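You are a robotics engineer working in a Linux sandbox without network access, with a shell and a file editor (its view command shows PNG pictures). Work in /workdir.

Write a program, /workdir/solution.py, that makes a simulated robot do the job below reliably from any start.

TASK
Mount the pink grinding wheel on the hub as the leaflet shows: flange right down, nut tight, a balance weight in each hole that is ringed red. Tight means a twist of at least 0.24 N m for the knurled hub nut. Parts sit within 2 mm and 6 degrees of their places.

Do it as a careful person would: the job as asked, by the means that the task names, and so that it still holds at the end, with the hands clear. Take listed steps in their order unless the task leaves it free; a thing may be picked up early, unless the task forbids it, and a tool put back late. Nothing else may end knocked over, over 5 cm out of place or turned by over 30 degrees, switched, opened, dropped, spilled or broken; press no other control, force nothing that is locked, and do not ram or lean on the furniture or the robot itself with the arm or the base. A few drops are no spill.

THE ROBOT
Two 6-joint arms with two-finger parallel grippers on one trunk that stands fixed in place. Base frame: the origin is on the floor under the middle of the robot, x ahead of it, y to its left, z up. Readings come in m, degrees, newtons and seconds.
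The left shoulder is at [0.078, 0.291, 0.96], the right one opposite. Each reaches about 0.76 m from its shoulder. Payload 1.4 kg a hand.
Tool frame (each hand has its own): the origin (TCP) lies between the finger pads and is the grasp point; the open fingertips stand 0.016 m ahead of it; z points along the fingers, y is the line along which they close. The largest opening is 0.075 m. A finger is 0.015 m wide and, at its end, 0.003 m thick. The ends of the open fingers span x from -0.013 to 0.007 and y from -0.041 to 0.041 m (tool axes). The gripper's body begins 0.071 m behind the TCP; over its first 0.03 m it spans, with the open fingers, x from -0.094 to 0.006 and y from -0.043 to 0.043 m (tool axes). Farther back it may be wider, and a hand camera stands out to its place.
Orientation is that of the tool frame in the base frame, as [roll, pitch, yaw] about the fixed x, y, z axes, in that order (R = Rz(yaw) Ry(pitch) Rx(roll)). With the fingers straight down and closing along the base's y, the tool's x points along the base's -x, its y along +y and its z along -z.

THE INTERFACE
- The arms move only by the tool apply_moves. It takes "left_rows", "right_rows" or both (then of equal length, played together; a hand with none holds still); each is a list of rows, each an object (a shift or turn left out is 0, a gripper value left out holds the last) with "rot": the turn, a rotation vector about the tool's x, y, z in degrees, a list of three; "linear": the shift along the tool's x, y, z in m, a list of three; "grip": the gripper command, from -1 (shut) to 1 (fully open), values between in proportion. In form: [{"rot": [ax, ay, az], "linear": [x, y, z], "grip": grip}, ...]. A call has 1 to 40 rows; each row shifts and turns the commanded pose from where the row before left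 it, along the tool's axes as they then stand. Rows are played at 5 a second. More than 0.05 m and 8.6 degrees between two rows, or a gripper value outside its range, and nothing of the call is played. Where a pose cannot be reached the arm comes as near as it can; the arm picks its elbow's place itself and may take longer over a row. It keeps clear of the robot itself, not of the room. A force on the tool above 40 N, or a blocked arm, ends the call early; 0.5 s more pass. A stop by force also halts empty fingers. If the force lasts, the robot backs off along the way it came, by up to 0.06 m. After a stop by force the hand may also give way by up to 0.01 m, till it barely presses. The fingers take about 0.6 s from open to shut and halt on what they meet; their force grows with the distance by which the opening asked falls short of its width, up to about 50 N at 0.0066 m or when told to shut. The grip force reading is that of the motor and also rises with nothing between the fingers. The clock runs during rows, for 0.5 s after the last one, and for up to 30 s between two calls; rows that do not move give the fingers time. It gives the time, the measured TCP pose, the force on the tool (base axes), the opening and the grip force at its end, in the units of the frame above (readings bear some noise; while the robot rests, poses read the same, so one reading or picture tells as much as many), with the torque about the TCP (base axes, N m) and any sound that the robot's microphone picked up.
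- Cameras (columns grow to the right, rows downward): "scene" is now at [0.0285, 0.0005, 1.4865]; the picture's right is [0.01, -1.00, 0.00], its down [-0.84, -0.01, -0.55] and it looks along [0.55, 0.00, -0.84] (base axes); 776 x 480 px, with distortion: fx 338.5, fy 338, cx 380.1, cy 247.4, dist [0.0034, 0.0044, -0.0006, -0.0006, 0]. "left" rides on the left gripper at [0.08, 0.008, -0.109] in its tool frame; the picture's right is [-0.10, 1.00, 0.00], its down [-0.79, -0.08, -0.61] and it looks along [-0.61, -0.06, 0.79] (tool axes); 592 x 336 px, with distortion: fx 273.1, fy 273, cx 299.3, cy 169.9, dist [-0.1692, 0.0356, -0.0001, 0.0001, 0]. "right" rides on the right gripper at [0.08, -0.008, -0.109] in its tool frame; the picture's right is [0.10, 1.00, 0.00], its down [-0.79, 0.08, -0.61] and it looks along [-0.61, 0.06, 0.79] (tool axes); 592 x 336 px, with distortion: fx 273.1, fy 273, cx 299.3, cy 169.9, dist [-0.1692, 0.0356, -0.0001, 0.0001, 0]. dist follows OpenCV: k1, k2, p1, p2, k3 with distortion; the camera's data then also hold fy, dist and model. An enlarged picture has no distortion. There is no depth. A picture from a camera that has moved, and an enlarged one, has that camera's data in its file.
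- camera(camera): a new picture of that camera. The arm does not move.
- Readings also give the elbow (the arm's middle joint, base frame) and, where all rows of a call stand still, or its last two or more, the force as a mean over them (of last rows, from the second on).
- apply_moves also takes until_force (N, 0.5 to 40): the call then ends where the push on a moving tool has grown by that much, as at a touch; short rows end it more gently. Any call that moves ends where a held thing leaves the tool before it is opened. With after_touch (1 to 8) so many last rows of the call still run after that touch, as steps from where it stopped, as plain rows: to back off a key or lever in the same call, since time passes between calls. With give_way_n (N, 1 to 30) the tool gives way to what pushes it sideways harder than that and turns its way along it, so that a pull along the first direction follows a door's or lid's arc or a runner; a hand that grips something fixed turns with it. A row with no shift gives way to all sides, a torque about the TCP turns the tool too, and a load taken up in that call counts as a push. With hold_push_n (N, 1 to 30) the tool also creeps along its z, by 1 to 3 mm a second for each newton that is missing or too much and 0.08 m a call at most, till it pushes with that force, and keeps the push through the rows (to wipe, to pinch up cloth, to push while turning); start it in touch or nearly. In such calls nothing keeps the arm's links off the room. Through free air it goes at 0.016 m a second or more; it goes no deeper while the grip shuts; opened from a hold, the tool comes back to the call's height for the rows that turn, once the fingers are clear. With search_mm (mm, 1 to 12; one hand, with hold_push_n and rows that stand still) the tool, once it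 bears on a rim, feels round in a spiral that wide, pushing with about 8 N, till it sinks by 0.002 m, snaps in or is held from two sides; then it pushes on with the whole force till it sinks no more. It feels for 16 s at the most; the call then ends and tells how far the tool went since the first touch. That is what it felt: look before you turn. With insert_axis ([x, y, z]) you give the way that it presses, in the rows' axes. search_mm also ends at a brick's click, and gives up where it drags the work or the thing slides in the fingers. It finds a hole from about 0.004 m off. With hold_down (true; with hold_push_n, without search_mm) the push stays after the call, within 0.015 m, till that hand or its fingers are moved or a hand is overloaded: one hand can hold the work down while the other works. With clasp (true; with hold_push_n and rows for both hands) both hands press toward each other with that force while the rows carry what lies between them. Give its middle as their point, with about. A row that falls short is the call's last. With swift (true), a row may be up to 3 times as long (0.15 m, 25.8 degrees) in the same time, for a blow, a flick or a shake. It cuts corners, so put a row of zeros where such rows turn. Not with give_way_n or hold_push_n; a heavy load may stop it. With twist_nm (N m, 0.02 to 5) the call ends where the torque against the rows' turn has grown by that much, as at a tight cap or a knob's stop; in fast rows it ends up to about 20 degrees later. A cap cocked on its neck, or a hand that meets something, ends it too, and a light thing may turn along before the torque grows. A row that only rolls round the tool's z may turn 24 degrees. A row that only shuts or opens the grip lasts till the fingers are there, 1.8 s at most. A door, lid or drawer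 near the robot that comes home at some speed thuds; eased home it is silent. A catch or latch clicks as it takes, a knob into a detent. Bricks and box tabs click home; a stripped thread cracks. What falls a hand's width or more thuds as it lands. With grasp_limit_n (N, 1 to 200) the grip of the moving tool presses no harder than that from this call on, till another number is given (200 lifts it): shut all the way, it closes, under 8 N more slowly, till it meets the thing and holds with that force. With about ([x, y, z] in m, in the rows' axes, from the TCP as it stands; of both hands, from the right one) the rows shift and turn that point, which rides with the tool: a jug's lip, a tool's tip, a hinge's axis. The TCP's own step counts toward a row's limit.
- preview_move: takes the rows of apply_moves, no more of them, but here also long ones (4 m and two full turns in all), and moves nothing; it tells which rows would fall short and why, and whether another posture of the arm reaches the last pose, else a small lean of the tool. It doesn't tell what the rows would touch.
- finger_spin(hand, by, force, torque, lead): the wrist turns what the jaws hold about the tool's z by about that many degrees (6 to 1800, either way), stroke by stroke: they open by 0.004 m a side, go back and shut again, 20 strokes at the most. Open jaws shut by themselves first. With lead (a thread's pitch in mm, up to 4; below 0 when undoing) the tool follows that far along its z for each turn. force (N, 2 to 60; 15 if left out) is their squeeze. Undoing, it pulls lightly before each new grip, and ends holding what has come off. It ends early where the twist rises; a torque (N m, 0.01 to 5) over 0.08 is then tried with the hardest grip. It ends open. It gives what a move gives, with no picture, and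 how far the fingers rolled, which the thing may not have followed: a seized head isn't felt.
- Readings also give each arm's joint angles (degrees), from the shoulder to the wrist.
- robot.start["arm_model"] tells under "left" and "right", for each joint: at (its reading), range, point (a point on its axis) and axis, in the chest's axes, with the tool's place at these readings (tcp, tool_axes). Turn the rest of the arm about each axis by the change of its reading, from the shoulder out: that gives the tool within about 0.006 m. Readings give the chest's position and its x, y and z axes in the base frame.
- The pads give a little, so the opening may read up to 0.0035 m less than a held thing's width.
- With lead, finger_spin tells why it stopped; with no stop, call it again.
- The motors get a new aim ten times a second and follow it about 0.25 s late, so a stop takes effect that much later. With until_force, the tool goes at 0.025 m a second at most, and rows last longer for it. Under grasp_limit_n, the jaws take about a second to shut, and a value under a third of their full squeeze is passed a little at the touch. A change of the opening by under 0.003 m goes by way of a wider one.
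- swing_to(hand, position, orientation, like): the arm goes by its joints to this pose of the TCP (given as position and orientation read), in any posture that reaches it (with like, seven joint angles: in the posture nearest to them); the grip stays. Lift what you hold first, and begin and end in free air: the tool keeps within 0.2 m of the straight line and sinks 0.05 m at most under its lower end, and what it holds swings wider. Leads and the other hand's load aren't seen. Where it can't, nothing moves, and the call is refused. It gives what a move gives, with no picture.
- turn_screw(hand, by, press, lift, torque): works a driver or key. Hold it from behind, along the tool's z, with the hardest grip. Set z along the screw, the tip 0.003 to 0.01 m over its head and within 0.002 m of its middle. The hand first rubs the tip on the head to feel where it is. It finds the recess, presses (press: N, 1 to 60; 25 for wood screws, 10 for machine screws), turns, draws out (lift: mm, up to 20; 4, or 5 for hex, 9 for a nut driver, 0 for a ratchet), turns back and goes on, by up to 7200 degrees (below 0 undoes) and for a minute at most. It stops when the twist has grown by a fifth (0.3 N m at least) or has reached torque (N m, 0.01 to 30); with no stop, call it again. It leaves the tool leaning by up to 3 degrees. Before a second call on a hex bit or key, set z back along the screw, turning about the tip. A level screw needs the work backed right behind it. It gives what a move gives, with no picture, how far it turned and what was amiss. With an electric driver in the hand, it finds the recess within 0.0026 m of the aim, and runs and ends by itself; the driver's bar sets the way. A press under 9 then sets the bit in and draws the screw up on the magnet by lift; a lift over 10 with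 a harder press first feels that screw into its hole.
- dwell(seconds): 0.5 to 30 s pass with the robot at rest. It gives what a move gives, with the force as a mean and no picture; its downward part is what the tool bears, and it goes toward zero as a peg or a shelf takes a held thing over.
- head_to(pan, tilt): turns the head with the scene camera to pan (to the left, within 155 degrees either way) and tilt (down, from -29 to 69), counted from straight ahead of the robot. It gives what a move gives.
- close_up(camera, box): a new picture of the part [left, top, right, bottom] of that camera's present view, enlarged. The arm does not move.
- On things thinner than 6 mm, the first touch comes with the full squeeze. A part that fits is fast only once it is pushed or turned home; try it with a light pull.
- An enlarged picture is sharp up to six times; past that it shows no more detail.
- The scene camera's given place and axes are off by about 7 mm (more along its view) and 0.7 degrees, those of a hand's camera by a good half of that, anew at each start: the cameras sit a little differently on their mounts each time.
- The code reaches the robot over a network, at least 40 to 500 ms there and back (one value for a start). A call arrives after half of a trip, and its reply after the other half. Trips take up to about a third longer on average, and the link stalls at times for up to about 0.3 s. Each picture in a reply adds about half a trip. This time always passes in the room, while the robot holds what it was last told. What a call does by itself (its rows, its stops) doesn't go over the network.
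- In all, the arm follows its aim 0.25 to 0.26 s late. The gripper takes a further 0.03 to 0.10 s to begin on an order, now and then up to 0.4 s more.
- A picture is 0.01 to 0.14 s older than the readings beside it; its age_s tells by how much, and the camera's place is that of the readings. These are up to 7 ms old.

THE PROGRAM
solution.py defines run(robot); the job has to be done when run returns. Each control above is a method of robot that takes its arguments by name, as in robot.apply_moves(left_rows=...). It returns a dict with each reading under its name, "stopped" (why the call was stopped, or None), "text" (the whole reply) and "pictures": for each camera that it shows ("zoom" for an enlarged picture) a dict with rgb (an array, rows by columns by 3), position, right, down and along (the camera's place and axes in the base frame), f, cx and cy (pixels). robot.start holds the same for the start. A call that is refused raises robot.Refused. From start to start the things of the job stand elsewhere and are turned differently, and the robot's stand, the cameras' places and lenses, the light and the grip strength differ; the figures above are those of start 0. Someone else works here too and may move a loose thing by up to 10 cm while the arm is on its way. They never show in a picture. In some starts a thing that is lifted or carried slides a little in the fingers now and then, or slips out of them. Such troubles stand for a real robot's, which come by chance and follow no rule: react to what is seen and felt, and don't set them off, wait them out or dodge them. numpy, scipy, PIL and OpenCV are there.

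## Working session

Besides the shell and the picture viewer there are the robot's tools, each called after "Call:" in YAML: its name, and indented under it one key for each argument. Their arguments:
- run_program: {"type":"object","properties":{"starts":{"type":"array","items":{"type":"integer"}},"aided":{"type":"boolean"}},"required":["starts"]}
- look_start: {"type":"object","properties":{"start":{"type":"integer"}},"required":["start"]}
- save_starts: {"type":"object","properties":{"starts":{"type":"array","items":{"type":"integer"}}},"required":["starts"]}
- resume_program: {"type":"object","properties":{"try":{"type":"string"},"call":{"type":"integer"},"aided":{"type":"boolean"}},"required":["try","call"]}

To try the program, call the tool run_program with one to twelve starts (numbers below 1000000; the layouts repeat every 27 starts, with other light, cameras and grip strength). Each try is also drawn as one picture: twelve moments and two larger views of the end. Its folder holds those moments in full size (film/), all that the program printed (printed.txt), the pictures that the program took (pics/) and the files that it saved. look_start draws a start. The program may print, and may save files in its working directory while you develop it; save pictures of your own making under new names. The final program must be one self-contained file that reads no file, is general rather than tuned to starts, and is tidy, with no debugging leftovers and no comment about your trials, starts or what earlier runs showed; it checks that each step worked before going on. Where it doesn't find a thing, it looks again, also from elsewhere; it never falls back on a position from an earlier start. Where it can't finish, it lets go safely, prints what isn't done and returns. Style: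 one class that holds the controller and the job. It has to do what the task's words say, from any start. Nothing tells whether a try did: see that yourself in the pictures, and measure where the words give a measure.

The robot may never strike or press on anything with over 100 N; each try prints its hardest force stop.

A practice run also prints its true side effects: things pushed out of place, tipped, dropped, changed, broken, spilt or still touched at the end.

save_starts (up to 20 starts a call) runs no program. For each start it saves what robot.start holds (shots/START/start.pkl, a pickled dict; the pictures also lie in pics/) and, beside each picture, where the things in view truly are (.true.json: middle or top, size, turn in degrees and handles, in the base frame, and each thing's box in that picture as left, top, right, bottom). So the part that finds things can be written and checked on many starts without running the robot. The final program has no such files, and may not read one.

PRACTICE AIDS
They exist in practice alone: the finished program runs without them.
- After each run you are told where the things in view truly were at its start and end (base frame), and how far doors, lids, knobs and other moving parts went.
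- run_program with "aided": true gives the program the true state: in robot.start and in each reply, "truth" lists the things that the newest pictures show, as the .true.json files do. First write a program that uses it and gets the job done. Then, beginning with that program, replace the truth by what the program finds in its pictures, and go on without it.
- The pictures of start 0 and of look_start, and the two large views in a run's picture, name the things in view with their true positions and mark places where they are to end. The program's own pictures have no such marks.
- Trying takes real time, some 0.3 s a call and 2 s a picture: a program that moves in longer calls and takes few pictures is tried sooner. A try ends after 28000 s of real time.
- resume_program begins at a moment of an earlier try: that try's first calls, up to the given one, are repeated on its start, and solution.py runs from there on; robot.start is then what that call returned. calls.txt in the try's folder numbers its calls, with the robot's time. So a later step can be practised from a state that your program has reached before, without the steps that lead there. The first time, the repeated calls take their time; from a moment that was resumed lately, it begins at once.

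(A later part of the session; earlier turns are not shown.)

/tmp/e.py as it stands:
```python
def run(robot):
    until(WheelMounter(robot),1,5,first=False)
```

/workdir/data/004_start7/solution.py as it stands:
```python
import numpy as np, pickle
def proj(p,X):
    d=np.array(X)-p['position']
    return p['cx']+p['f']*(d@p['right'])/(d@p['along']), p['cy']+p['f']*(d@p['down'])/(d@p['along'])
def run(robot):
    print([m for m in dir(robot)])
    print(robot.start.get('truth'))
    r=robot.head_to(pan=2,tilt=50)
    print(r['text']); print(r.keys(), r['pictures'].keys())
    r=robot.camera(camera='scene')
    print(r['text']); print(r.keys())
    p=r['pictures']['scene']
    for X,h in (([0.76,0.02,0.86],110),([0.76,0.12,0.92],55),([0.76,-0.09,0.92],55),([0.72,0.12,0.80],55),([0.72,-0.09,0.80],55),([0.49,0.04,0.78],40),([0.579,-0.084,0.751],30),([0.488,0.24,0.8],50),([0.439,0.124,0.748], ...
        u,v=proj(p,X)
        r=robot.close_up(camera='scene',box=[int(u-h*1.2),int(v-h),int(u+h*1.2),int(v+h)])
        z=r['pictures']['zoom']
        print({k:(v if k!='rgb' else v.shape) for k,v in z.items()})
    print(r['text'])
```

```bash
cd /workdir && python tools/sm.py 083 | cut -c1-220; awk -F'[][ ]' '$2>=130 && $2<=300' runs/082_start183/log.txt | grep -v " fit " | cut -c1-150 | head -120
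```

```text
== 083_start120 <wh .17 -2.6 -22.1> 
  #35 wh r90 c14.2: s2 | s11 d s15 d W R <wh .87 0.1 0.4>
== 083_start125 <wh .20 1.1 -22.0> 
  #35 wh l90 c10.6: s8 | s11 d s23 d W R <wh .79 -0.0 7.2> s4 s7 W <wh .79 -0.1 0.8>
== 083_start131 <wh .18 -0.1 -23.8> 
  #35 wh l90 c10.9: s1 s1 | s15 d s19 d W R <wh .80 -0.0 0.2>
== 083_start138 <wh .16 0.1 -24.4> 
  #34 wh l90 c9.2: s1 | s7 d s35 d R <wh .84 0.0 0.5>
== 083_start168 <wh .17 0.4 -24.5> 
  #35 wh l90 c3.0: s2 | s7 d s19 d W R <wh .83 -0.1 6.7> s1 s7 W <wh .84 0.0 0.5>
== 083_start177 <wh .17 1.2 -25.9> 
  #35 wh l90 c13.4: | s27 d s11 d W R <wh .79 0.2 5.0> s1 s9 W <wh .84 0.0 -0.0>
== 083_start181 <wh .22 -2.4 -17.6> 
  #35 wh l90 c9.3: s1 | s11 d s19 (#85 "left hand out of reach, approached as far as the arm can: row 8 (row 8:) d (#90 "left hand out of reach, approached as far as the arm can: row 3 (row 3:) W (#95 "left hand out of r
== 083_start185 <wh .16 0.2 -24.9> 
  #35 wh l90 c12.2: | s27 d s17 d W R <wh .78 0.1 6.5> s1 s7 W <wh .75 0.1 0.4>
[130 t148.8] PLAN flange 9.3 right lean 40 [29. 73. 40. 35. 29. 43.] [ 37.  57.  54.  34. -28. -38.] [493.54 108.97 834.65]
[130 t148.8] PICK ['right', 'flange', 'flange', 0.02]
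[131 t152.2]   grip (0.075,) 0.0753 0.1
[132 t158.2]     follow r 1 [31. 65. 47. 39. 29. 44.] err [ 0.04  0.29  0.18  0.34 -0.21 -0.11] bias [-0.4 -0.2 -0.1 -0.1 -0.1 -0.1] lag [0.6 1.3 0.8 
[134 t159.7]   grip (0.05,) 0.0498 0.1
[135 t161.8]     follow r 1 [30. 65. 50. 34. 29. 44.] err [-0.03 -0.09  0.1  -0.06  0.14 -0.19] bias [-0.4 -0.2 -0.1 -0.1 -0.1 -0. ] lag [0.6 1.3 0.8 
[136 t161.8]   settle 1 calls, left [-0.4  0.9 -0.5  0.2  0.1 -0.1]
[137 t164.3]     follow r 1 [28. 73. 41. 34. 28. 42.] err [-0.43  0.35 -0.57  0.18 -0.06 -0.06] bias [-0.3 -0.2 -0.  -0.2 -0.  -0. ] lag [0.5 1.2 0.7 
[139 t165.9]     tap [ 0.    0.    0.    0.   -0.89  0.  ] got [ 0.08  0.06 -0.13  0.04 -1.01  0.08]
[140 t165.9]   settle 3 calls, left [ 0.  -0.1  0.1 -0.9 -0.4 -0.2]
[141 t167.9]   grip (0,) 0.0322 55.2
[142 t171.1]     follow r 2 [28. 70. 35. 42. 28. 42.] err [-0.06  0.58  0.63 -1.68  0.03  0.02] bias [-0.3 -0.4 -0.2  0.1 -0.  -0. ] lag [0.5 1.3 0.8 
[142 t171.1] PLACE ['right']
[143 t177.8]     follow r 2 [ 37.  56.  34.  54. -28. -37.] err [-0.35 -1.19  0.71  0.06 -0.27 -0.22] bias [-0.2 -0.  -0.4  0.1  0.1  0.1] lag [0.6 1.
[144 t180.1]     follow r 1 [ 37.  57.  41.  47. -28. -38.] err [-0.36  0.78  0.39 -1.16 -0.08 -0.24] bias [-0.2 -0.3 -0.6  0.4  0.1  0.2] lag [0.6 1.
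[148 t180.1]   SIGHT from seat [ 1.3  0.3 53.3] axis [-0.6 -0.9] yaw -0.4
[149 t183.0]     tap [ 0.    1.08  0.    0.   -0.36  0.  ] got [ 0.15  0.56 -0.95 -0.17 -0.2   0.08]
[151 t183.0]   SIGHT from seat [ 3.4  3.  54.1] axis [-0.9 -1.4] yaw -0.2
[152 t185.4]     tap [ 0.    0.99  0.    0.79 -0.12  0.  ] got [ 0.02  1.82 -1.43  1.14 -0.05 -0.04]
[154 t185.4]   SIGHT from seat [ 1.4  1.4 41.7] axis [ 0.4 -0.7] yaw -0.1
[155 t187.8]     tap [ 0.   -0.2   0.    0.58 -0.1   0.  ] got [-0.07 -0.05  0.09 -0.39 -0.1   0.12]
[157 t187.8]   SIGHT from seat [ 2.2  2.4 43.1] axis [ 0.2 -0.9] yaw -0.2
[158 t189.6]     tap [0.   0.   0.   0.83 0.   0.  ] got [ 0.07 -0.36 -0.61 -0.09  0.01 -0.17]
[160 t189.6]   SIGHT from seat [ 5.4  4.7 51.3] axis [-0.8 -1.5] yaw -0.0
[161 t191.8]     follow r 1 [ 37.  59.  38.  48. -28. -38.] err [-0.02 -0.38  0.13 -0.63 -0.02  0.1 ] bias [-0.2 -0.2 -0.6  0.6  0.1  0.2] lag [0.6 1.
[163 t191.8]   SIGHT from seat [ 1.5  1.9 46.8] axis [ 0.2 -0.9] yaw -0.1
[164 t194.2]     tap [0.  0.3 0.  0.5 0.  0. ] got [-0.04  0.15  1.79 -0.5   0.03 -0.03]
[166 t194.2]   SIGHT from seat [-2.5 -1.  35. ] axis [1.5 0.6] yaw -0.1
[167 t196.6]     tap [ 0.   -0.76  0.   -0.24  0.    0.  ] got [-0.13 -0.88  0.27 -0.56 -0.17 -0.09]
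[169 t196.6]   SIGHT from seat [ 0.1  0.6 44.2] axis [ 0.3 -0.7] yaw -0.1
[169 t196.6]   settle 23 calls, left [-0.8 -0.2 -1.4 -0.7 -0.3  0.1]
[170 t199.4]     dip 0.012 got [ 0.25  0.91 -0.61 -0.25  0.11  0.19] lead [-0.11  2.18  0.35  0.92  0.04 -0.08]
[172 t199.4]   SIGHT from seat [ 1.9  1.8 40.2] axis [ 0.4 -0.8] yaw -0.1
[173 t202.0]     dip 0.021 got [-0.04  1.63 -0.22  0.34 -0.17 -0.08] lead [-0.07  2.36  0.55  0.4   0.25 -0.03]
[175 t202.0]   SIGHT from seat [-1.4  0.  25.4] axis [1.9 0.7] yaw 0.1
[178 t203.8]   SIGHT from seat [ 0.   1.1 24.5] axis [1.7 0.6] yaw 0.2
[179 t206.2]     tap [ 0.   -0.06  0.    0.    0.19  0.  ] got [-0.04 -0.7  -0.23  0.45  0.06  0.04]
[181 t206.2]   SIGHT from seat [ 0.5  1.2 32.8] axis [ 1.3 -0.3] yaw 0.1
[182 t208.6]     tap [ 0.    0.81  0.   -0.12  0.   -0.71] got [ 0.05  0.44 -1.63  1.05 -0.01 -0.1 ]
[184 t208.6]   SIGHT from seat [ 0.6  1.5 35.8] axis [ 1.2 -0.3] yaw 0.3
[185 t211.0]     tap [ 0.    1.11  0.   -0.2   0.1  -0.54] got [-0.18  0.36 -1.6   0.39 -0.07 -0.66]
[187 t211.0]   SIGHT from seat [ 4.   3.7 40.7] axis [-0.  -0.8] yaw 0.6
[188 t213.3]     follow r 1 [ 37.  63.  33.  51. -29. -38.] err [-0.01 -0.42 -1.46  0.39 -0.06  0.09] bias [-0.2 -0.1 -0.6  0.5  0.1  0.2] lag [0.6 1.
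[190 t213.3]   SIGHT from seat [ 3.4  3.2 38.3] axis [ 0.5 -0.2] yaw 0.8
[191 t215.6]     follow r 1 [ 37.  62.  35.  49. -29. -39.] err [ 0.06 -0.79 -0.66 -0.79 -0.22 -0.1 ] bias [-0.2 -0.1 -0.3  0.8  0.1  0.2] lag [0.6 1.
[193 t215.6]   SIGHT from seat [ 6.   6.1 38.4] axis [-0.2 -0.4] yaw 1.2
[194 t217.7]     follow r 1 [ 37.  62.  36.  48. -29. -38.] err [ 0.13 -0.2  -1.81 -0.26  0.06  0.16] bias [-0.2 -0.1 -0.1  0.8  0.1  0.2] lag [0.6 1.
[196 t217.7]   SIGHT from seat [ 6.   6.1 38.4] axis [-0.2 -0.4] yaw 1.3
[197 t219.9]     follow r 1 [ 37.  62.  36.  48. -29. -39.] err [ 0.   -0.27 -1.49 -0.27 -0.03 -0.11] bias [-0.2 -0.1  0.1  0.8  0.1  0.2] lag [0.6 1.
[199 t219.9]   SIGHT from seat [ 5.8  5.9 38.4] axis [-0.1 -0.4] yaw 1.4
[200 t222.1]     follow r 1 [ 38.  61.  38.  47. -29. -38.] err [ 0.04 -0.99 -0.12 -1.38 -0.07  0.02] bias [-0.2 -0.1  0.2  0.8  0.1  0.2] lag [0.6 1.
[202 t222.1]   SIGHT from seat [ 5.8  6.  38.5] axis [-0.3 -0.6] yaw 1.4
[203 t224.4]     follow r 1 [ 37.  60.  39.  46. -29. -38.] err [-0.21 -0.35 -1.6  -0.56 -0.07 -0.02] bias [-0.2 -0.1  0.4  0.8  0.1  0.2] lag [0.6 1.
[205 t224.4]   SIGHT from seat [ 5.5  5.7 38.6] axis [-0.5 -0.7] yaw 1.2
[206 t226.8]     follow r 1 [ 37.  60.  40.  45. -29. -38.] err [ 0.04 -0.6  -1.06 -0.51 -0.02  0.13] bias [-0.2 -0.1  0.6  1.   0.1  0.2] lag [0.6 1.
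[208 t226.8]   SIGHT from seat [ 5.6  5.8 38.5] axis [-0.6 -0.4] yaw 1.3
[209 t228.9]     follow r 1 [ 37.  58.  43.  43. -29. -38.] err [-0.08 -1.26  0.41 -1.38 -0.14 -0.11] bias [-0.2 -0.1  0.5  1.3  0.1  0.2] lag [0.6 1.
[211 t228.9]   SIGHT from seat [ 5.4  5.7 38.6] axis [-0.9 -0.5] yaw 1.5
[212 t231.1]     follow r 1 [ 37.  59.  42.  44. -29. -38.] err [ 0.03 -0.83 -0.62 -0.9  -0.01 -0.  ] bias [-0.2  0.1  0.5  1.6  0.1  0.2] lag [0.6 1.
[214 t231.1]   SIGHT from seat [ 5.2  5.6 38.6] axis [-0.8 -0.4] yaw 1.5
[215 t233.5]     tap [0.   1.11 0.   1.19 0.34 0.  ] got [-0.08 -0.53  0.93 -0.58  0.02  0.01]
[217 t233.5]   SIGHT from seat [ 5.1  5.6 38.6] axis [-0.9 -0.5] yaw 1.4
[218 t235.9]     tap [0.   1.12 0.   1.18 0.36 0.  ] got [ 0.22 -0.3   0.81 -0.73 -0.58  0.  ]
[220 t235.9]   SIGHT from seat [ 5.1  5.9 38.4] axis [-0.5  0.4] yaw 2.5
[221 t238.2]     follow r 1 [ 37.  57.  46.  41. -30. -37.] err [-0.13 -0.81 -0.3  -1.17 -0.6   0.23] bias [-0.2  0.1  0.6  1.8  0.2  0.1] lag [0.6 1.
[223 t238.2]   SIGHT from seat [ 4.9  6.1 38.3] axis [-0.2 -0. ] yaw 1.1
[224 t240.4]     follow r 1 [ 37.  56.  48.  39. -30. -37.] err [ 0.1  -0.76 -0.59 -0.78 -0.57 -0.04] bias [-0.2  0.1  0.7  2.   0.3  0.1] lag [0.6 1.
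[226 t240.4]   SIGHT from seat [ 4.9  6.1 38.5] axis [-0.5 -0.3] yaw 1.1
[227 t242.9]     follow r 1 [ 37.  56.  48.  39. -30. -37.] err [-0.19 -1.23  0.48 -1.59 -0.5   0.08] bias [-0.2  0.3  0.7  2.   0.3  0.1] lag [0.6 1.
[229 t242.9]   SIGHT from seat [ 4.9  6.1 38.4] axis [-0.5 -0.2] yaw 1.0
[230 t245.3]     follow r 1 [ 37.  56.  48.  39. -29. -37.] err [ 0.13 -0.87 -0.33 -0.98 -0.5  -0.05] bias [-0.2  0.5  0.7  2.   0.4  0.1] lag [0.6 1.
[232 t245.3]   SIGHT from seat [ 4.9  6.1 38.4] axis [-0.5 -0.2] yaw 1.0
[233 t247.5]     follow r 1 [ 37.  57.  48.  39. -30. -37.] err [ 0.02 -0.9  -0.31 -1.08 -0.55 -0.03] bias [-0.2  0.6  0.7  2.   0.4  0.1] lag [0.6 1.
[235 t247.5]   SIGHT from seat [ 4.9  6.1 38.4] axis [-0.4 -0.2] yaw 1.2
[236 t249.8]     follow r 1 [ 37.  57.  47.  40. -30. -37.] err [-0.08 -0.93 -0.22 -0.99 -0.53  0.07] bias [-0.2  0.8  0.7  2.   0.5  0.1] lag [0.6 1.
[236 t249.8]   settle 60 calls, left [ -4.7  -4.7 -13.6  -0.1   0.3  -1. ]
[237 t251.6]     dip 0.012 got [-0.01  0.23 -0.36  0.14 -0.   -0.01] lead [ 0.1   2.81  1.89  2.46  0.91 -0.13]
[239 t251.6]   SIGHT from seat [ 4.8  6.1 38.4] axis [-0.4 -0.1] yaw 1.1
[240 t253.9]     dip 0.021 got [ 0.1   0.01  0.22 -0.19 -0.06  0.02] lead [-0.    3.93  1.66  2.64  0.98 -0.15]
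[242 t253.9]   SIGHT from seat [ 4.8  6.1 38.4] axis [-0.3 -0.1] yaw 1.2
[243 t255.9]     dip 0.03 got [ 0.07  0.06  0.01 -0.08  0.03  0.05] lead [-0.07  4.77  1.66  2.73  0.95 -0.2 ]
[245 t255.9]   SIGHT from seat [ 4.8  6.1 38.4] axis [-0.3 -0.1] yaw 1.2
[246 t259.0]     follow r 1 [ 37.  56.  45.  41. -30. -37.] err [-0.18 -0.55  0.19 -0.85  0.03 -0.17] bias [-0.2 -0.2 -0.6  0.8  0.1  0.2] lag [0.6 1.
[248 t259.0]   SIGHT from seat [ 7.6  8.2 52.6] axis [-1.1 -0.6] yaw 1.2
[249 t261.5]     follow r 1 [ 37.  56.  48.  39. -29. -37.] err [ 0.17 -0.44 -1.06 -0.67 -0.43  0.13] bias [-0.2 -0.2 -0.3  1.   0.1  0.2] lag [0.6 1.
[251 t261.5]   SIGHT from seat [ 4.6  6.  38.4] axis [-0.3  0.4] yaw 1.4
[252 t263.8]     follow r 1 [ 37.  55.  50.  37. -30. -37.] err [-0.05 -0.69 -0.85 -0.61 -0.12 -0.11] bias [-0.2 -0.2 -0.1  1.2  0.1  0.2] lag [0.6 1.
[254 t263.8]   SIGHT from seat [ 4.6  6.2 38.4] axis [-0.8  0.1] yaw 1.4
[255 t266.0]     follow r 1 [ 37.  54.  52.  36. -30. -37.] err [-0.2  -0.84 -0.47 -0.83 -0.65 -0.04] bias [-0.2 -0.2 -0.   1.4  0.2  0.2] lag [0.6 1.
[257 t266.0]   SIGHT from seat [ 4.7  6.3 38.6] axis [-1.2 -0.2] yaw 1.2
[258 t268.3]     follow r 1 [ 37.  54.  54.  34. -30. -37.] err [ 0.16 -0.92  0.33 -1.68 -0.54  0.16] bias [-0.2 -0.2 -0.1  1.4  0.3  0.2] lag [0.6 1.
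[260 t268.3]   SIGHT from seat [ 4.7  6.2 38.7] axis [-1.6 -0.5] yaw 1.3
[261 t270.6]     follow r 1 [ 37.  54.  54.  34. -29. -37.] err [ 0.1  -1.07  0.02 -1.38 -0.57 -0.05] bias [-0.2  0.  -0.1  1.6  0.3  0.2] lag [0.6 1.
[263 t270.6]   SIGHT from seat [ 4.7  6.2 38.7] axis [-1.6 -0.5] yaw 1.4
[264 t272.9]     follow r 1 [ 37.  54.  54.  34. -29. -37.] err [-0.02 -1.07  0.03 -1.28 -0.53  0.06] bias [-0.2  0.2 -0.1  1.8  0.4  0.2] lag [0.6 1.
[266 t272.9]   SIGHT from seat [ 4.7  6.1 38.7] axis [-1.6 -0.5] yaw 1.4
[267 t275.3]     follow r 1 [ 37.  54.  53.  35. -29. -37.] err [-0.03 -0.78 -0.73 -0.47 -0.55 -0.08] bias [-0.2  0.4 -0.1  1.9  0.4  0.2] lag [0.6 1.
[269 t275.3]   SIGHT from seat [ 3.9  5.2 38.6] axis [-1.4 -0.2] yaw 1.3
[270 t277.8]     tap [0.   1.14 0.   0.99 0.48 0.  ] got [ 0.08 -0.11  0.03 -0.02  0.13  0.05]
[272 t277.8]   SIGHT from seat [ 3.9  5.2 38.6] axis [-1.3 -0.2] yaw 1.2
[273 t280.3]     tap [0.   1.13 0.   1.02 0.48 0.  ] got [-0.05 -0.07  0.16 -0.09  0.   -0.01]
[275 t280.3]   SIGHT from seat [ 3.9  5.2 38.6] axis [-1.4 -0.2] yaw 1.3
[276 t282.8]     tap [0.   1.13 0.   1.02 0.49 0.  ] got [-0.03  0.12 -0.23  0.12 -0.03 -0.05]
[278 t282.8]   SIGHT from seat [ 3.9  5.4 38.6] axis [-1.4 -0.1] yaw 1.3
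[279 t285.3]     tap [0.   1.13 0.   1.04 0.52 0.  ] got [ 0.01  0.52 -0.89  0.14 -0.09  0.  ]
[281 t285.3]   SIGHT from seat [ 5.4  6.9 38.7] axis [-1.5 -0.2] yaw 1.3
[282 t287.6]     follow r 1 [ 37.  54.  53.  35. -29. -37.] err [-0.12 -0.33 -1.28 -0.71 -0.72  0.05] bias [-0.2  0.4  0.2  1.9  0.5  0.2] lag [0.6 1.
[284 t287.6]   SIGHT from seat [ 5.5  6.9 38.7] axis [-1.6 -0.3] yaw 1.3
[285 t290.1]     follow r 1 [ 37.  54.  53.  36. -30. -37.] err [-0.04 -0.99 -0.26 -0.58 -0.66 -0.04] bias [-0.2  0.6  0.2  2.   0.6  0.2] lag [0.6 1.
[287 t290.1]   SIGHT from seat [ 2.9  5.1 38.5] axis [-1.   0.1] yaw 1.3
[288 t292.6]     tap [0.   1.14 0.   0.81 0.63 0.  ] got [ 0.13  0.9  -1.68  0.38  0.02  0.  ]
[290 t292.6]   SIGHT from seat [ 6.   7.7 38.5] axis [-1.1  0. ] yaw 1.5
[291 t294.9]     follow r 1 [ 37.  54.  52.  35. -30. -37.] err [ 0.05 -0.48 -1.01 -1.02 -0.85  0.13] bias [-0.2  0.6  0.5  2.   0.7  0.2] lag [0.6 1.
[293 t294.9]   SIGHT from seat [ 6.   7.7 38.7] axis [-1.5 -0.2] yaw 1.6
[294 t297.2]     follow r 1 [ 37.  54.  52.  35. -30. -37.] err [ 0.09 -1.01  0.21 -1.87 -0.65 -0.08] bias [-0.2  0.8  0.5  2.   0.8  0.2] lag [0.6 1.
[296 t297.2]   SIGHT from seat [ 5.9  7.6 38.6] axis [-1.4 -0.1] yaw 1.7
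[297 t299.8]     follow r 1 [ 37.  55.  52.  36. -30. -37.] err [-0.02 -0.68 -0.56 -1.36 -0.76  0.01] bias [-0.2  0.9  0.5  2.   0.9  0.2] lag [0.6 1.
[299 t299.8]   SIGHT from seat [ 5.6  7.5 38.6] axis [-1.3  0. ] yaw 1.7
[300 t302.1]     follow r 1 [ 38.  55.  52.  36. -30. -37.] err [ 0.03 -0.93 -0.02 -1.77 -0.71  0.01] bias [-0.2  1.1  0.5  2.   1.   0.2] lag [0.6 1.
```

```bash
cd /workdir; ls; wc -l src/*; cat tools/build.sh
```

```text
backup
data
pics
runs
shots
solution.py
src
start0
tools
  138 src/a_geom.py
  235 src/b_vision.py
  126 src/c_arm.py
  379 src/d_class.py
  276 src/e_look.py
  125 src/f_plan.py
  243 src/g_handle.py
   77 src/h_nut.py
   82 src/i_job.py
 1681 total
#!/bin/bash
# build.sh            -> final solution.py
# build.sh dev [e.py] -> with logging hooks (and an experiment's run())
cd /workdir
if [ "$1" = dev ]; then cat src/*.py tools/dev.py $2 > solution.py; else cat src/*.py > solution.py; fi
python3 -c "import ast;ast.parse(open('solution.py').read())"
python3 tools/smoke.py && echo smoke ok
```

```bash
cd /workdir; cat src/g_handle.py
```

```text
    # ------------------------------------------------------------ handling

    def home_in(self, arm, name, span):
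        """Ties the arm to a loose part by a look with its camera."""
        body, pose = self.shapes[name], self.poses[name]
        others = self.bodies(self.poses, name)
        if name == 'wheel' and tilt(pose) > 80:
            others.append((CRADLE, shift(*pose[:3, 3])))
        view = self.zoom_on(arm, body, pose, span)
        seen, matched, _ = locate([view], body, [pose], span, belief(span * 1000, 1.5), others)
        correction = shift(*(pose - seen)[:3, 3])
        view['pose'], seen = correction @ view['pose'], correction @ seen
        if name == 'flange' and tilt(seen) < 45 and boss_shows(view, seen, others):
            seen = face_mark(view, body, seen, 3)
        if matched < MATCHED or np.degrees(norm(gap(pose, seen)[3:])) > 12:
            raise RuntimeError(f'the {name} is not where it was')
        arm.offset = correction @ arm.offset

    def pick(self, arm, name, manner, grasp, span):
        """Grips a part that lies within span of where it was seen."""
        self.grip(arm, 0.075)
        wanted = self.poses[name] @ grasp
        goal, short = [self.tool(arm, self.nearest_joints(arm, wanted @ shift(z=z)))
                       for z in (0, -0.035)]
        lookout = shift(z=0.02) @ short
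        edge_on = manner == 'wheel'    # from the grasp itself its face does not show
        if edge_on:
            lookout = shift(z=0.03) @ lookout @ shift(y=0.09 * np.sign(goal[2, 1] - goal[0, 1] / 2))
        look = None if edge_on else lambda: self.home_in(arm, name, 0.008)
        self.travel(arm, self.nearest_joints(arm, lookout))
        self.home_in(arm, name, span)
        self.grip(arm, OPENINGS[manner])
        self.straight(arm, short)
        self.settle(arm, short, 2.5, 5, look=look)
        arm.engaged = True
        self.straight(arm, goal @ shift(z=-0.001))
        self.settle(arm, goal, 1.5 if edge_on else 0.8, look=look)
        self.grip(arm, 0)
        if abs(self.opening(arm) + 0.001 - WIDTHS[manner]) > 0.003:
            raise RuntimeError(f'the fingers missed the {name}')
        arm.held, arm.manner, arm.hold = name, manner, inv(grasp)
        arm.origin = arm.offset, arm.hold, self.tool(arm) @ arm.hold

    def lift(self, arm, height):
        """Raises the held part to that height; a flange also comes out from under the wheel."""
        goal = self.tool(arm) @ arm.hold
        away = (goal - self.poses['hub'])[:2, 3]
        if arm.held == 'flange' and goal[2, 3] < self.bench + 0.05 and norm(away) < 0.115:
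            goal[:2, 3] += away * (0.115 / norm(away) - 1)
        goal[2, 3] = height
        for _ in range(3):
            if (self.tool(arm) @ arm.hold)[2, 3] < height - 0.008:
                self.straight(arm, goal @ inv(arm.hold))

    def take_bearings(self, arm, span):
        """Ties the arm to the hub by a look at it and at what is on it."""
        body, hub, stack = self.shapes['hub'], self.poses['hub'], ['hub', *self.mounted[:2]]
        if 'flange' in stack:    # its holes show the turn
            hub = self.poses['flange'] @ shift(z=-SEATS['flange'])
        # The turn about the hub doesn't always show; this keeps it from drifting.
        arm.offset = hub @ turn('z', -heading(arm.offset) / 5) @ inv(hub) @ arm.offset
        for name in stack[1:]:
            body = stacked(body, self.shapes[name], SEATS[name] * 1000)
        others = [(self.shapes[name], self.tool(arm) @ arm.hold if name == arm.held else pose)
                  for name, pose in self.poses.items() if name not in stack]
        for span in (span, 3 * span):
            views = [self.zoom_on(arm, self.shapes[stack[-1]], self.poses[stack[-1]], span)]
            guesses = hub @ turn('z', [0, -8, 8] if 'flange' in stack and span > 0.01 else [0])
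            prior = belief(span * 1000, 1)
            seen, matched, _ = locate(views, body, guesses, span, prior, others)
            top = seen @ shift(z=SEATS['flange'])
            if 'flange' in stack:    # the wheel has play, so the last word goes to the flange
                top, _, _ = refine(views, self.shapes['flange'], top, top, prior,
                                   [*others, (body, seen)], [3] * 3)
            if matched > MATCHED:
                arm.offset = hub @ shift(z=SEATS['flange']) @ inv(top) @ arm.offset
                return
        raise RuntimeError(f'the {arm.name} camera does not find the hub')

    def check_hold(self, arm, span):
        """Finds how the part now lies in the fingers."""
        body, tool = self.shapes[arm.held], self.tool(arm)
        guess = tool @ arm.hold
        others = self.bodies(['hub', *self.mounted])
        # The hand's camera sees a wheel edge on, and behind a ring it can't see the hub.
        cameras = dict(wheel=[None, arm], ring=[None]).get(arm.manner, [arm])
        for span, swivels, least in ((span, [0], MATCHED), (0.02, range(-30, 31, 15), GLIMPSED)):
            views = [self.zoom_on(camera, body, guess, span) for camera in cameras]
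            prior = belief((span * 1000, 1.5, span * 1000), (3, 8, 3), tool)
            pose, matched, _ = locate(views, body, tool @ turn('y', swivels) @ arm.hold, span,
                                      prior, others)
            if matched > least:
                unseen = 0 if body['mark'] else heading(inv(guess) @ pose)    # a round part's turn
                arm.hold = inv(tool) @ pose @ turn('z', -unseen)
                return
        raise RuntimeError(f'the {arm.held} does not show in the fingers')

    def sight(self, arm):
        """Takes a fresh look at the held part, and at the hub unless the part hides it."""
        if arm.manner != 'ring':
            with suppress(RuntimeError):
                self.take_bearings(arm, 0.005)
        self.check_hold(arm, 0.005)

    def sunk(self, arm, rim):
        """Millimetres by which the held part is past a rim; at most zero if it is beside it."""
        away = (self.tool(arm) @ arm.hold - rim)[:3, 3] * 1000
        beside = norm(away[:2]) > 2 + 6 * RIMS[kind(arm.held)][0][2]
        return min(-away[2], 0) if beside else -away[2]

    def on_hub(self, arm):
        top = shift(z=RIMS[kind(arm.held)][0][0] / 1000)
        return self.sunk(arm, top @ self.seat(arm.held)) > PAST

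    def enter(self, arm, rim, across):
        """Lines the held part up over a rim that it meets in that pose, and lets it past."""
        angle = (2, 2, 10) if arm.held == 'wheel' else 1.5
        for _ in range(5):
            above = shift(*(0, 0, -0.001) - self.dip_step(arm, 0.0045)[1]) @ rim
            self.settle(arm, above, across, 2.5, angle, lambda: self.sight(arm))
            for depth in (0.012, 0.021, 0.03):    # the shoulder may stick
                self.dip(arm, depth)
                self.sight(arm)
                if self.sunk(arm, rim) > -0.6:
                    break
            for depth, push, mouth in ((0, 2.5, -9), (0.004, 4, 0.7)):
                if mouth < self.sunk(arm, rim) < PAST:
                    self.work_in(arm, shift(z=-depth) @ self.tool(arm) @ arm.hold, push)
                    self.sight(arm)
            if self.sunk(arm, rim) > PAST:
                return self.ease(arm)
            self.straight(arm, shift(z=0.012) @ self.tool(arm))
        raise RuntimeError(f'the {arm.held} does not go on')

    @staticmethod
    def unload(arm):
        """Forgets the hand's load; gives its name."""
        name, arm.held, arm.hold = arm.held, None, np.eye(4)
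        arm.bias, arm.doubt = np.zeros(6), np.tile(np.eye(2) * 0.1, (6, 1, 1))
        return name

    def release(self, arm):
        self.poses[arm.held] = self.tool(arm) @ arm.hold
        self.ease(arm)
        self.unload(arm)
        self.ease(arm)
        self.grip(arm, RELEASES[arm.manner])
        self.back_out(arm)

    def back_out(self, arm):
        self.straight(arm, self.tool(arm) @ shift(z=-0.035))
        arm.engaged = False

    def place(self, arm, end):
        """Carries the held part to the hub and lets it down as far as it goes."""
        seat, (aim, enough, _) = self.seat(arm.held), DEPTHS[kind(arm.held)]
        end = shift(*(seat - end)[:3, 3]) @ end
        rims = [(shift(*self.poses['hub'][:2, 0] * aside / 1000, height / 1000) @ end, across)
                for height, aside, across in RIMS[kind(arm.held)]]
        over = shift(z=0.025) @ rims[0][0] @ inv(arm.hold)
        arm.offset = arm.stand
        self.travel(arm, self.nearest_joints(arm, shift(z=0.03) @ over))
        self.straight(arm, over)
        self.take_bearings(arm, 0.015)
        self.check_hold(arm, 0.015)
        for rim, across in rims:
            self.enter(arm, rim, across)
        self.sight(arm)
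        for _ in range(3):
            if (self.tool(arm) @ arm.hold - seat)[2, 3] > enough / 1000:
                self.work_in(arm, shift(z=aim / 1000) @ end)
                self.sight(arm)
        if not self.on_hub(arm):
            raise RuntimeError(f'the {arm.held} has come off again')
        self.release(arm)

    def hang_up(self, arm, end):
        """Lets a wheel that is held as a ring down over the stud, and leaves it to slide on."""
        aside = 0.07 * (end @ inv(arm.hold) - end)[:2, 3]    # room for the finger in its bore
        rim = shift(*aside, RIMS['wheel'][0][0] / 1000 - 0.037) @ end
        arm.offset = arm.stand
        self.travel(arm, self.nearest_joints(arm, shift(z=0.04) @ rim @ inv(arm.hold)))
        self.enter(arm, rim, 1.2)
        self.work_in(arm, shift(*aside) @ end)
        self.release(arm)

    def press_home(self, name):
        """Presses on a part that has jammed askew, with a fingertip on either side of the shaft."""
        pose, (options, lean_costs) = self.poses[name], grasps('nut')
        tools = shift(*pose[:3, 3] + (0, 0, 0.018)) @ options
        uphill = np.abs(tools[..., :2, 1] @ pose[:2, 2]) / (norm(pose[:2, 2]) + 0.01)
        costs = self.awkwardness(name, tools, 0.056) + lean_costs - 5 * uphill
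        side, i, j = np.unravel_index(costs.argmin(), costs.shape)
        self.press(self.arms[side], name, 0.056, tools[i, j], tools[i, j])

    def press(self, arm, name, opening, start, *tools):
        """Lines the tool up at start, then bears down on a part through the further poses."""
        self.grip(arm, 0.056)
        self.travel(arm, self.nearest_joints(arm, shift(z=0.06) @ start))
        self.home_in(arm, name, 0.02)
        self.grip(arm, opening)
        self.settle(arm, self.tool(arm, self.nearest_joints(arm, shift(z=0.05) @ start)), 3, 5)
        self.settle(arm, start, 2, 3, look=lambda: self.home_in(arm, name, 0.008))
        for tool in tools:
            self.work_in(arm, tool, 5)
        self.straight(arm, shift(z=0.06) @ self.tool(arm))

    def set_down(self, arm, pose):
        """Puts the held part down on the bench or in its cradle, feeling for it."""
        self.travel(arm, self.nearest_joints(arm, shift(z=0.06) @ pose @ inv(arm.hold)))
        for aside in (0, 0.002, -0.002, 0.004, -0.004) if arm.held == 'wheel' else ():
            self.settle(arm, shift(z=0.04) @ pose @ shift(z=aside), 0.7, 3, 0.7)
            self.dip(arm, 0.03)
            if (self.tool(arm) @ arm.hold - pose)[2, 3] < 0.026:    # it has found the slot
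                break
        self.straight(arm, shift(z=0.015) @ pose @ inv(arm.hold))
        for depth in (0, 0.007, 0.014, 0.021):
            self.work_in(arm, shift(z=-depth) @ pose)
            height = (self.tool(arm) @ arm.hold - pose)[2, 3]
            if height > 0.005 - depth:
                break
        if height > 0.02:
            raise RuntimeError(f'something is under the {arm.held}')
        self.release(arm)

    def deliver(self, arm, end):
        """Lifts the held part and takes it to the hub, or to a stopover on the bench."""
        self.lift(arm, self.poses[arm.held][2, 3] + 0.055)
        if arm.manner == 'ring':
            self.hang_up(arm, end)
        elif norm((end - self.seat(arm.held))[:2, 3]) < 0.01:
            self.place(arm, end)
        else:
            self.set_down(arm, end)

    def turn_over(self, span):
        """Pinches the capsized flange at its rim and lays it down right side up."""
        cost, arm, grasp, hold, end = self.plan_turning()
        if cost > UNSAFE:
            raise RuntimeError('there is no safe way to turn the flange over')
        self.pick(arm, 'flange', 'disc', grasp, span)
        arm.hold = hold    # the pinch tips it into line with the fingers
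        self.deliver(arm, end)
```

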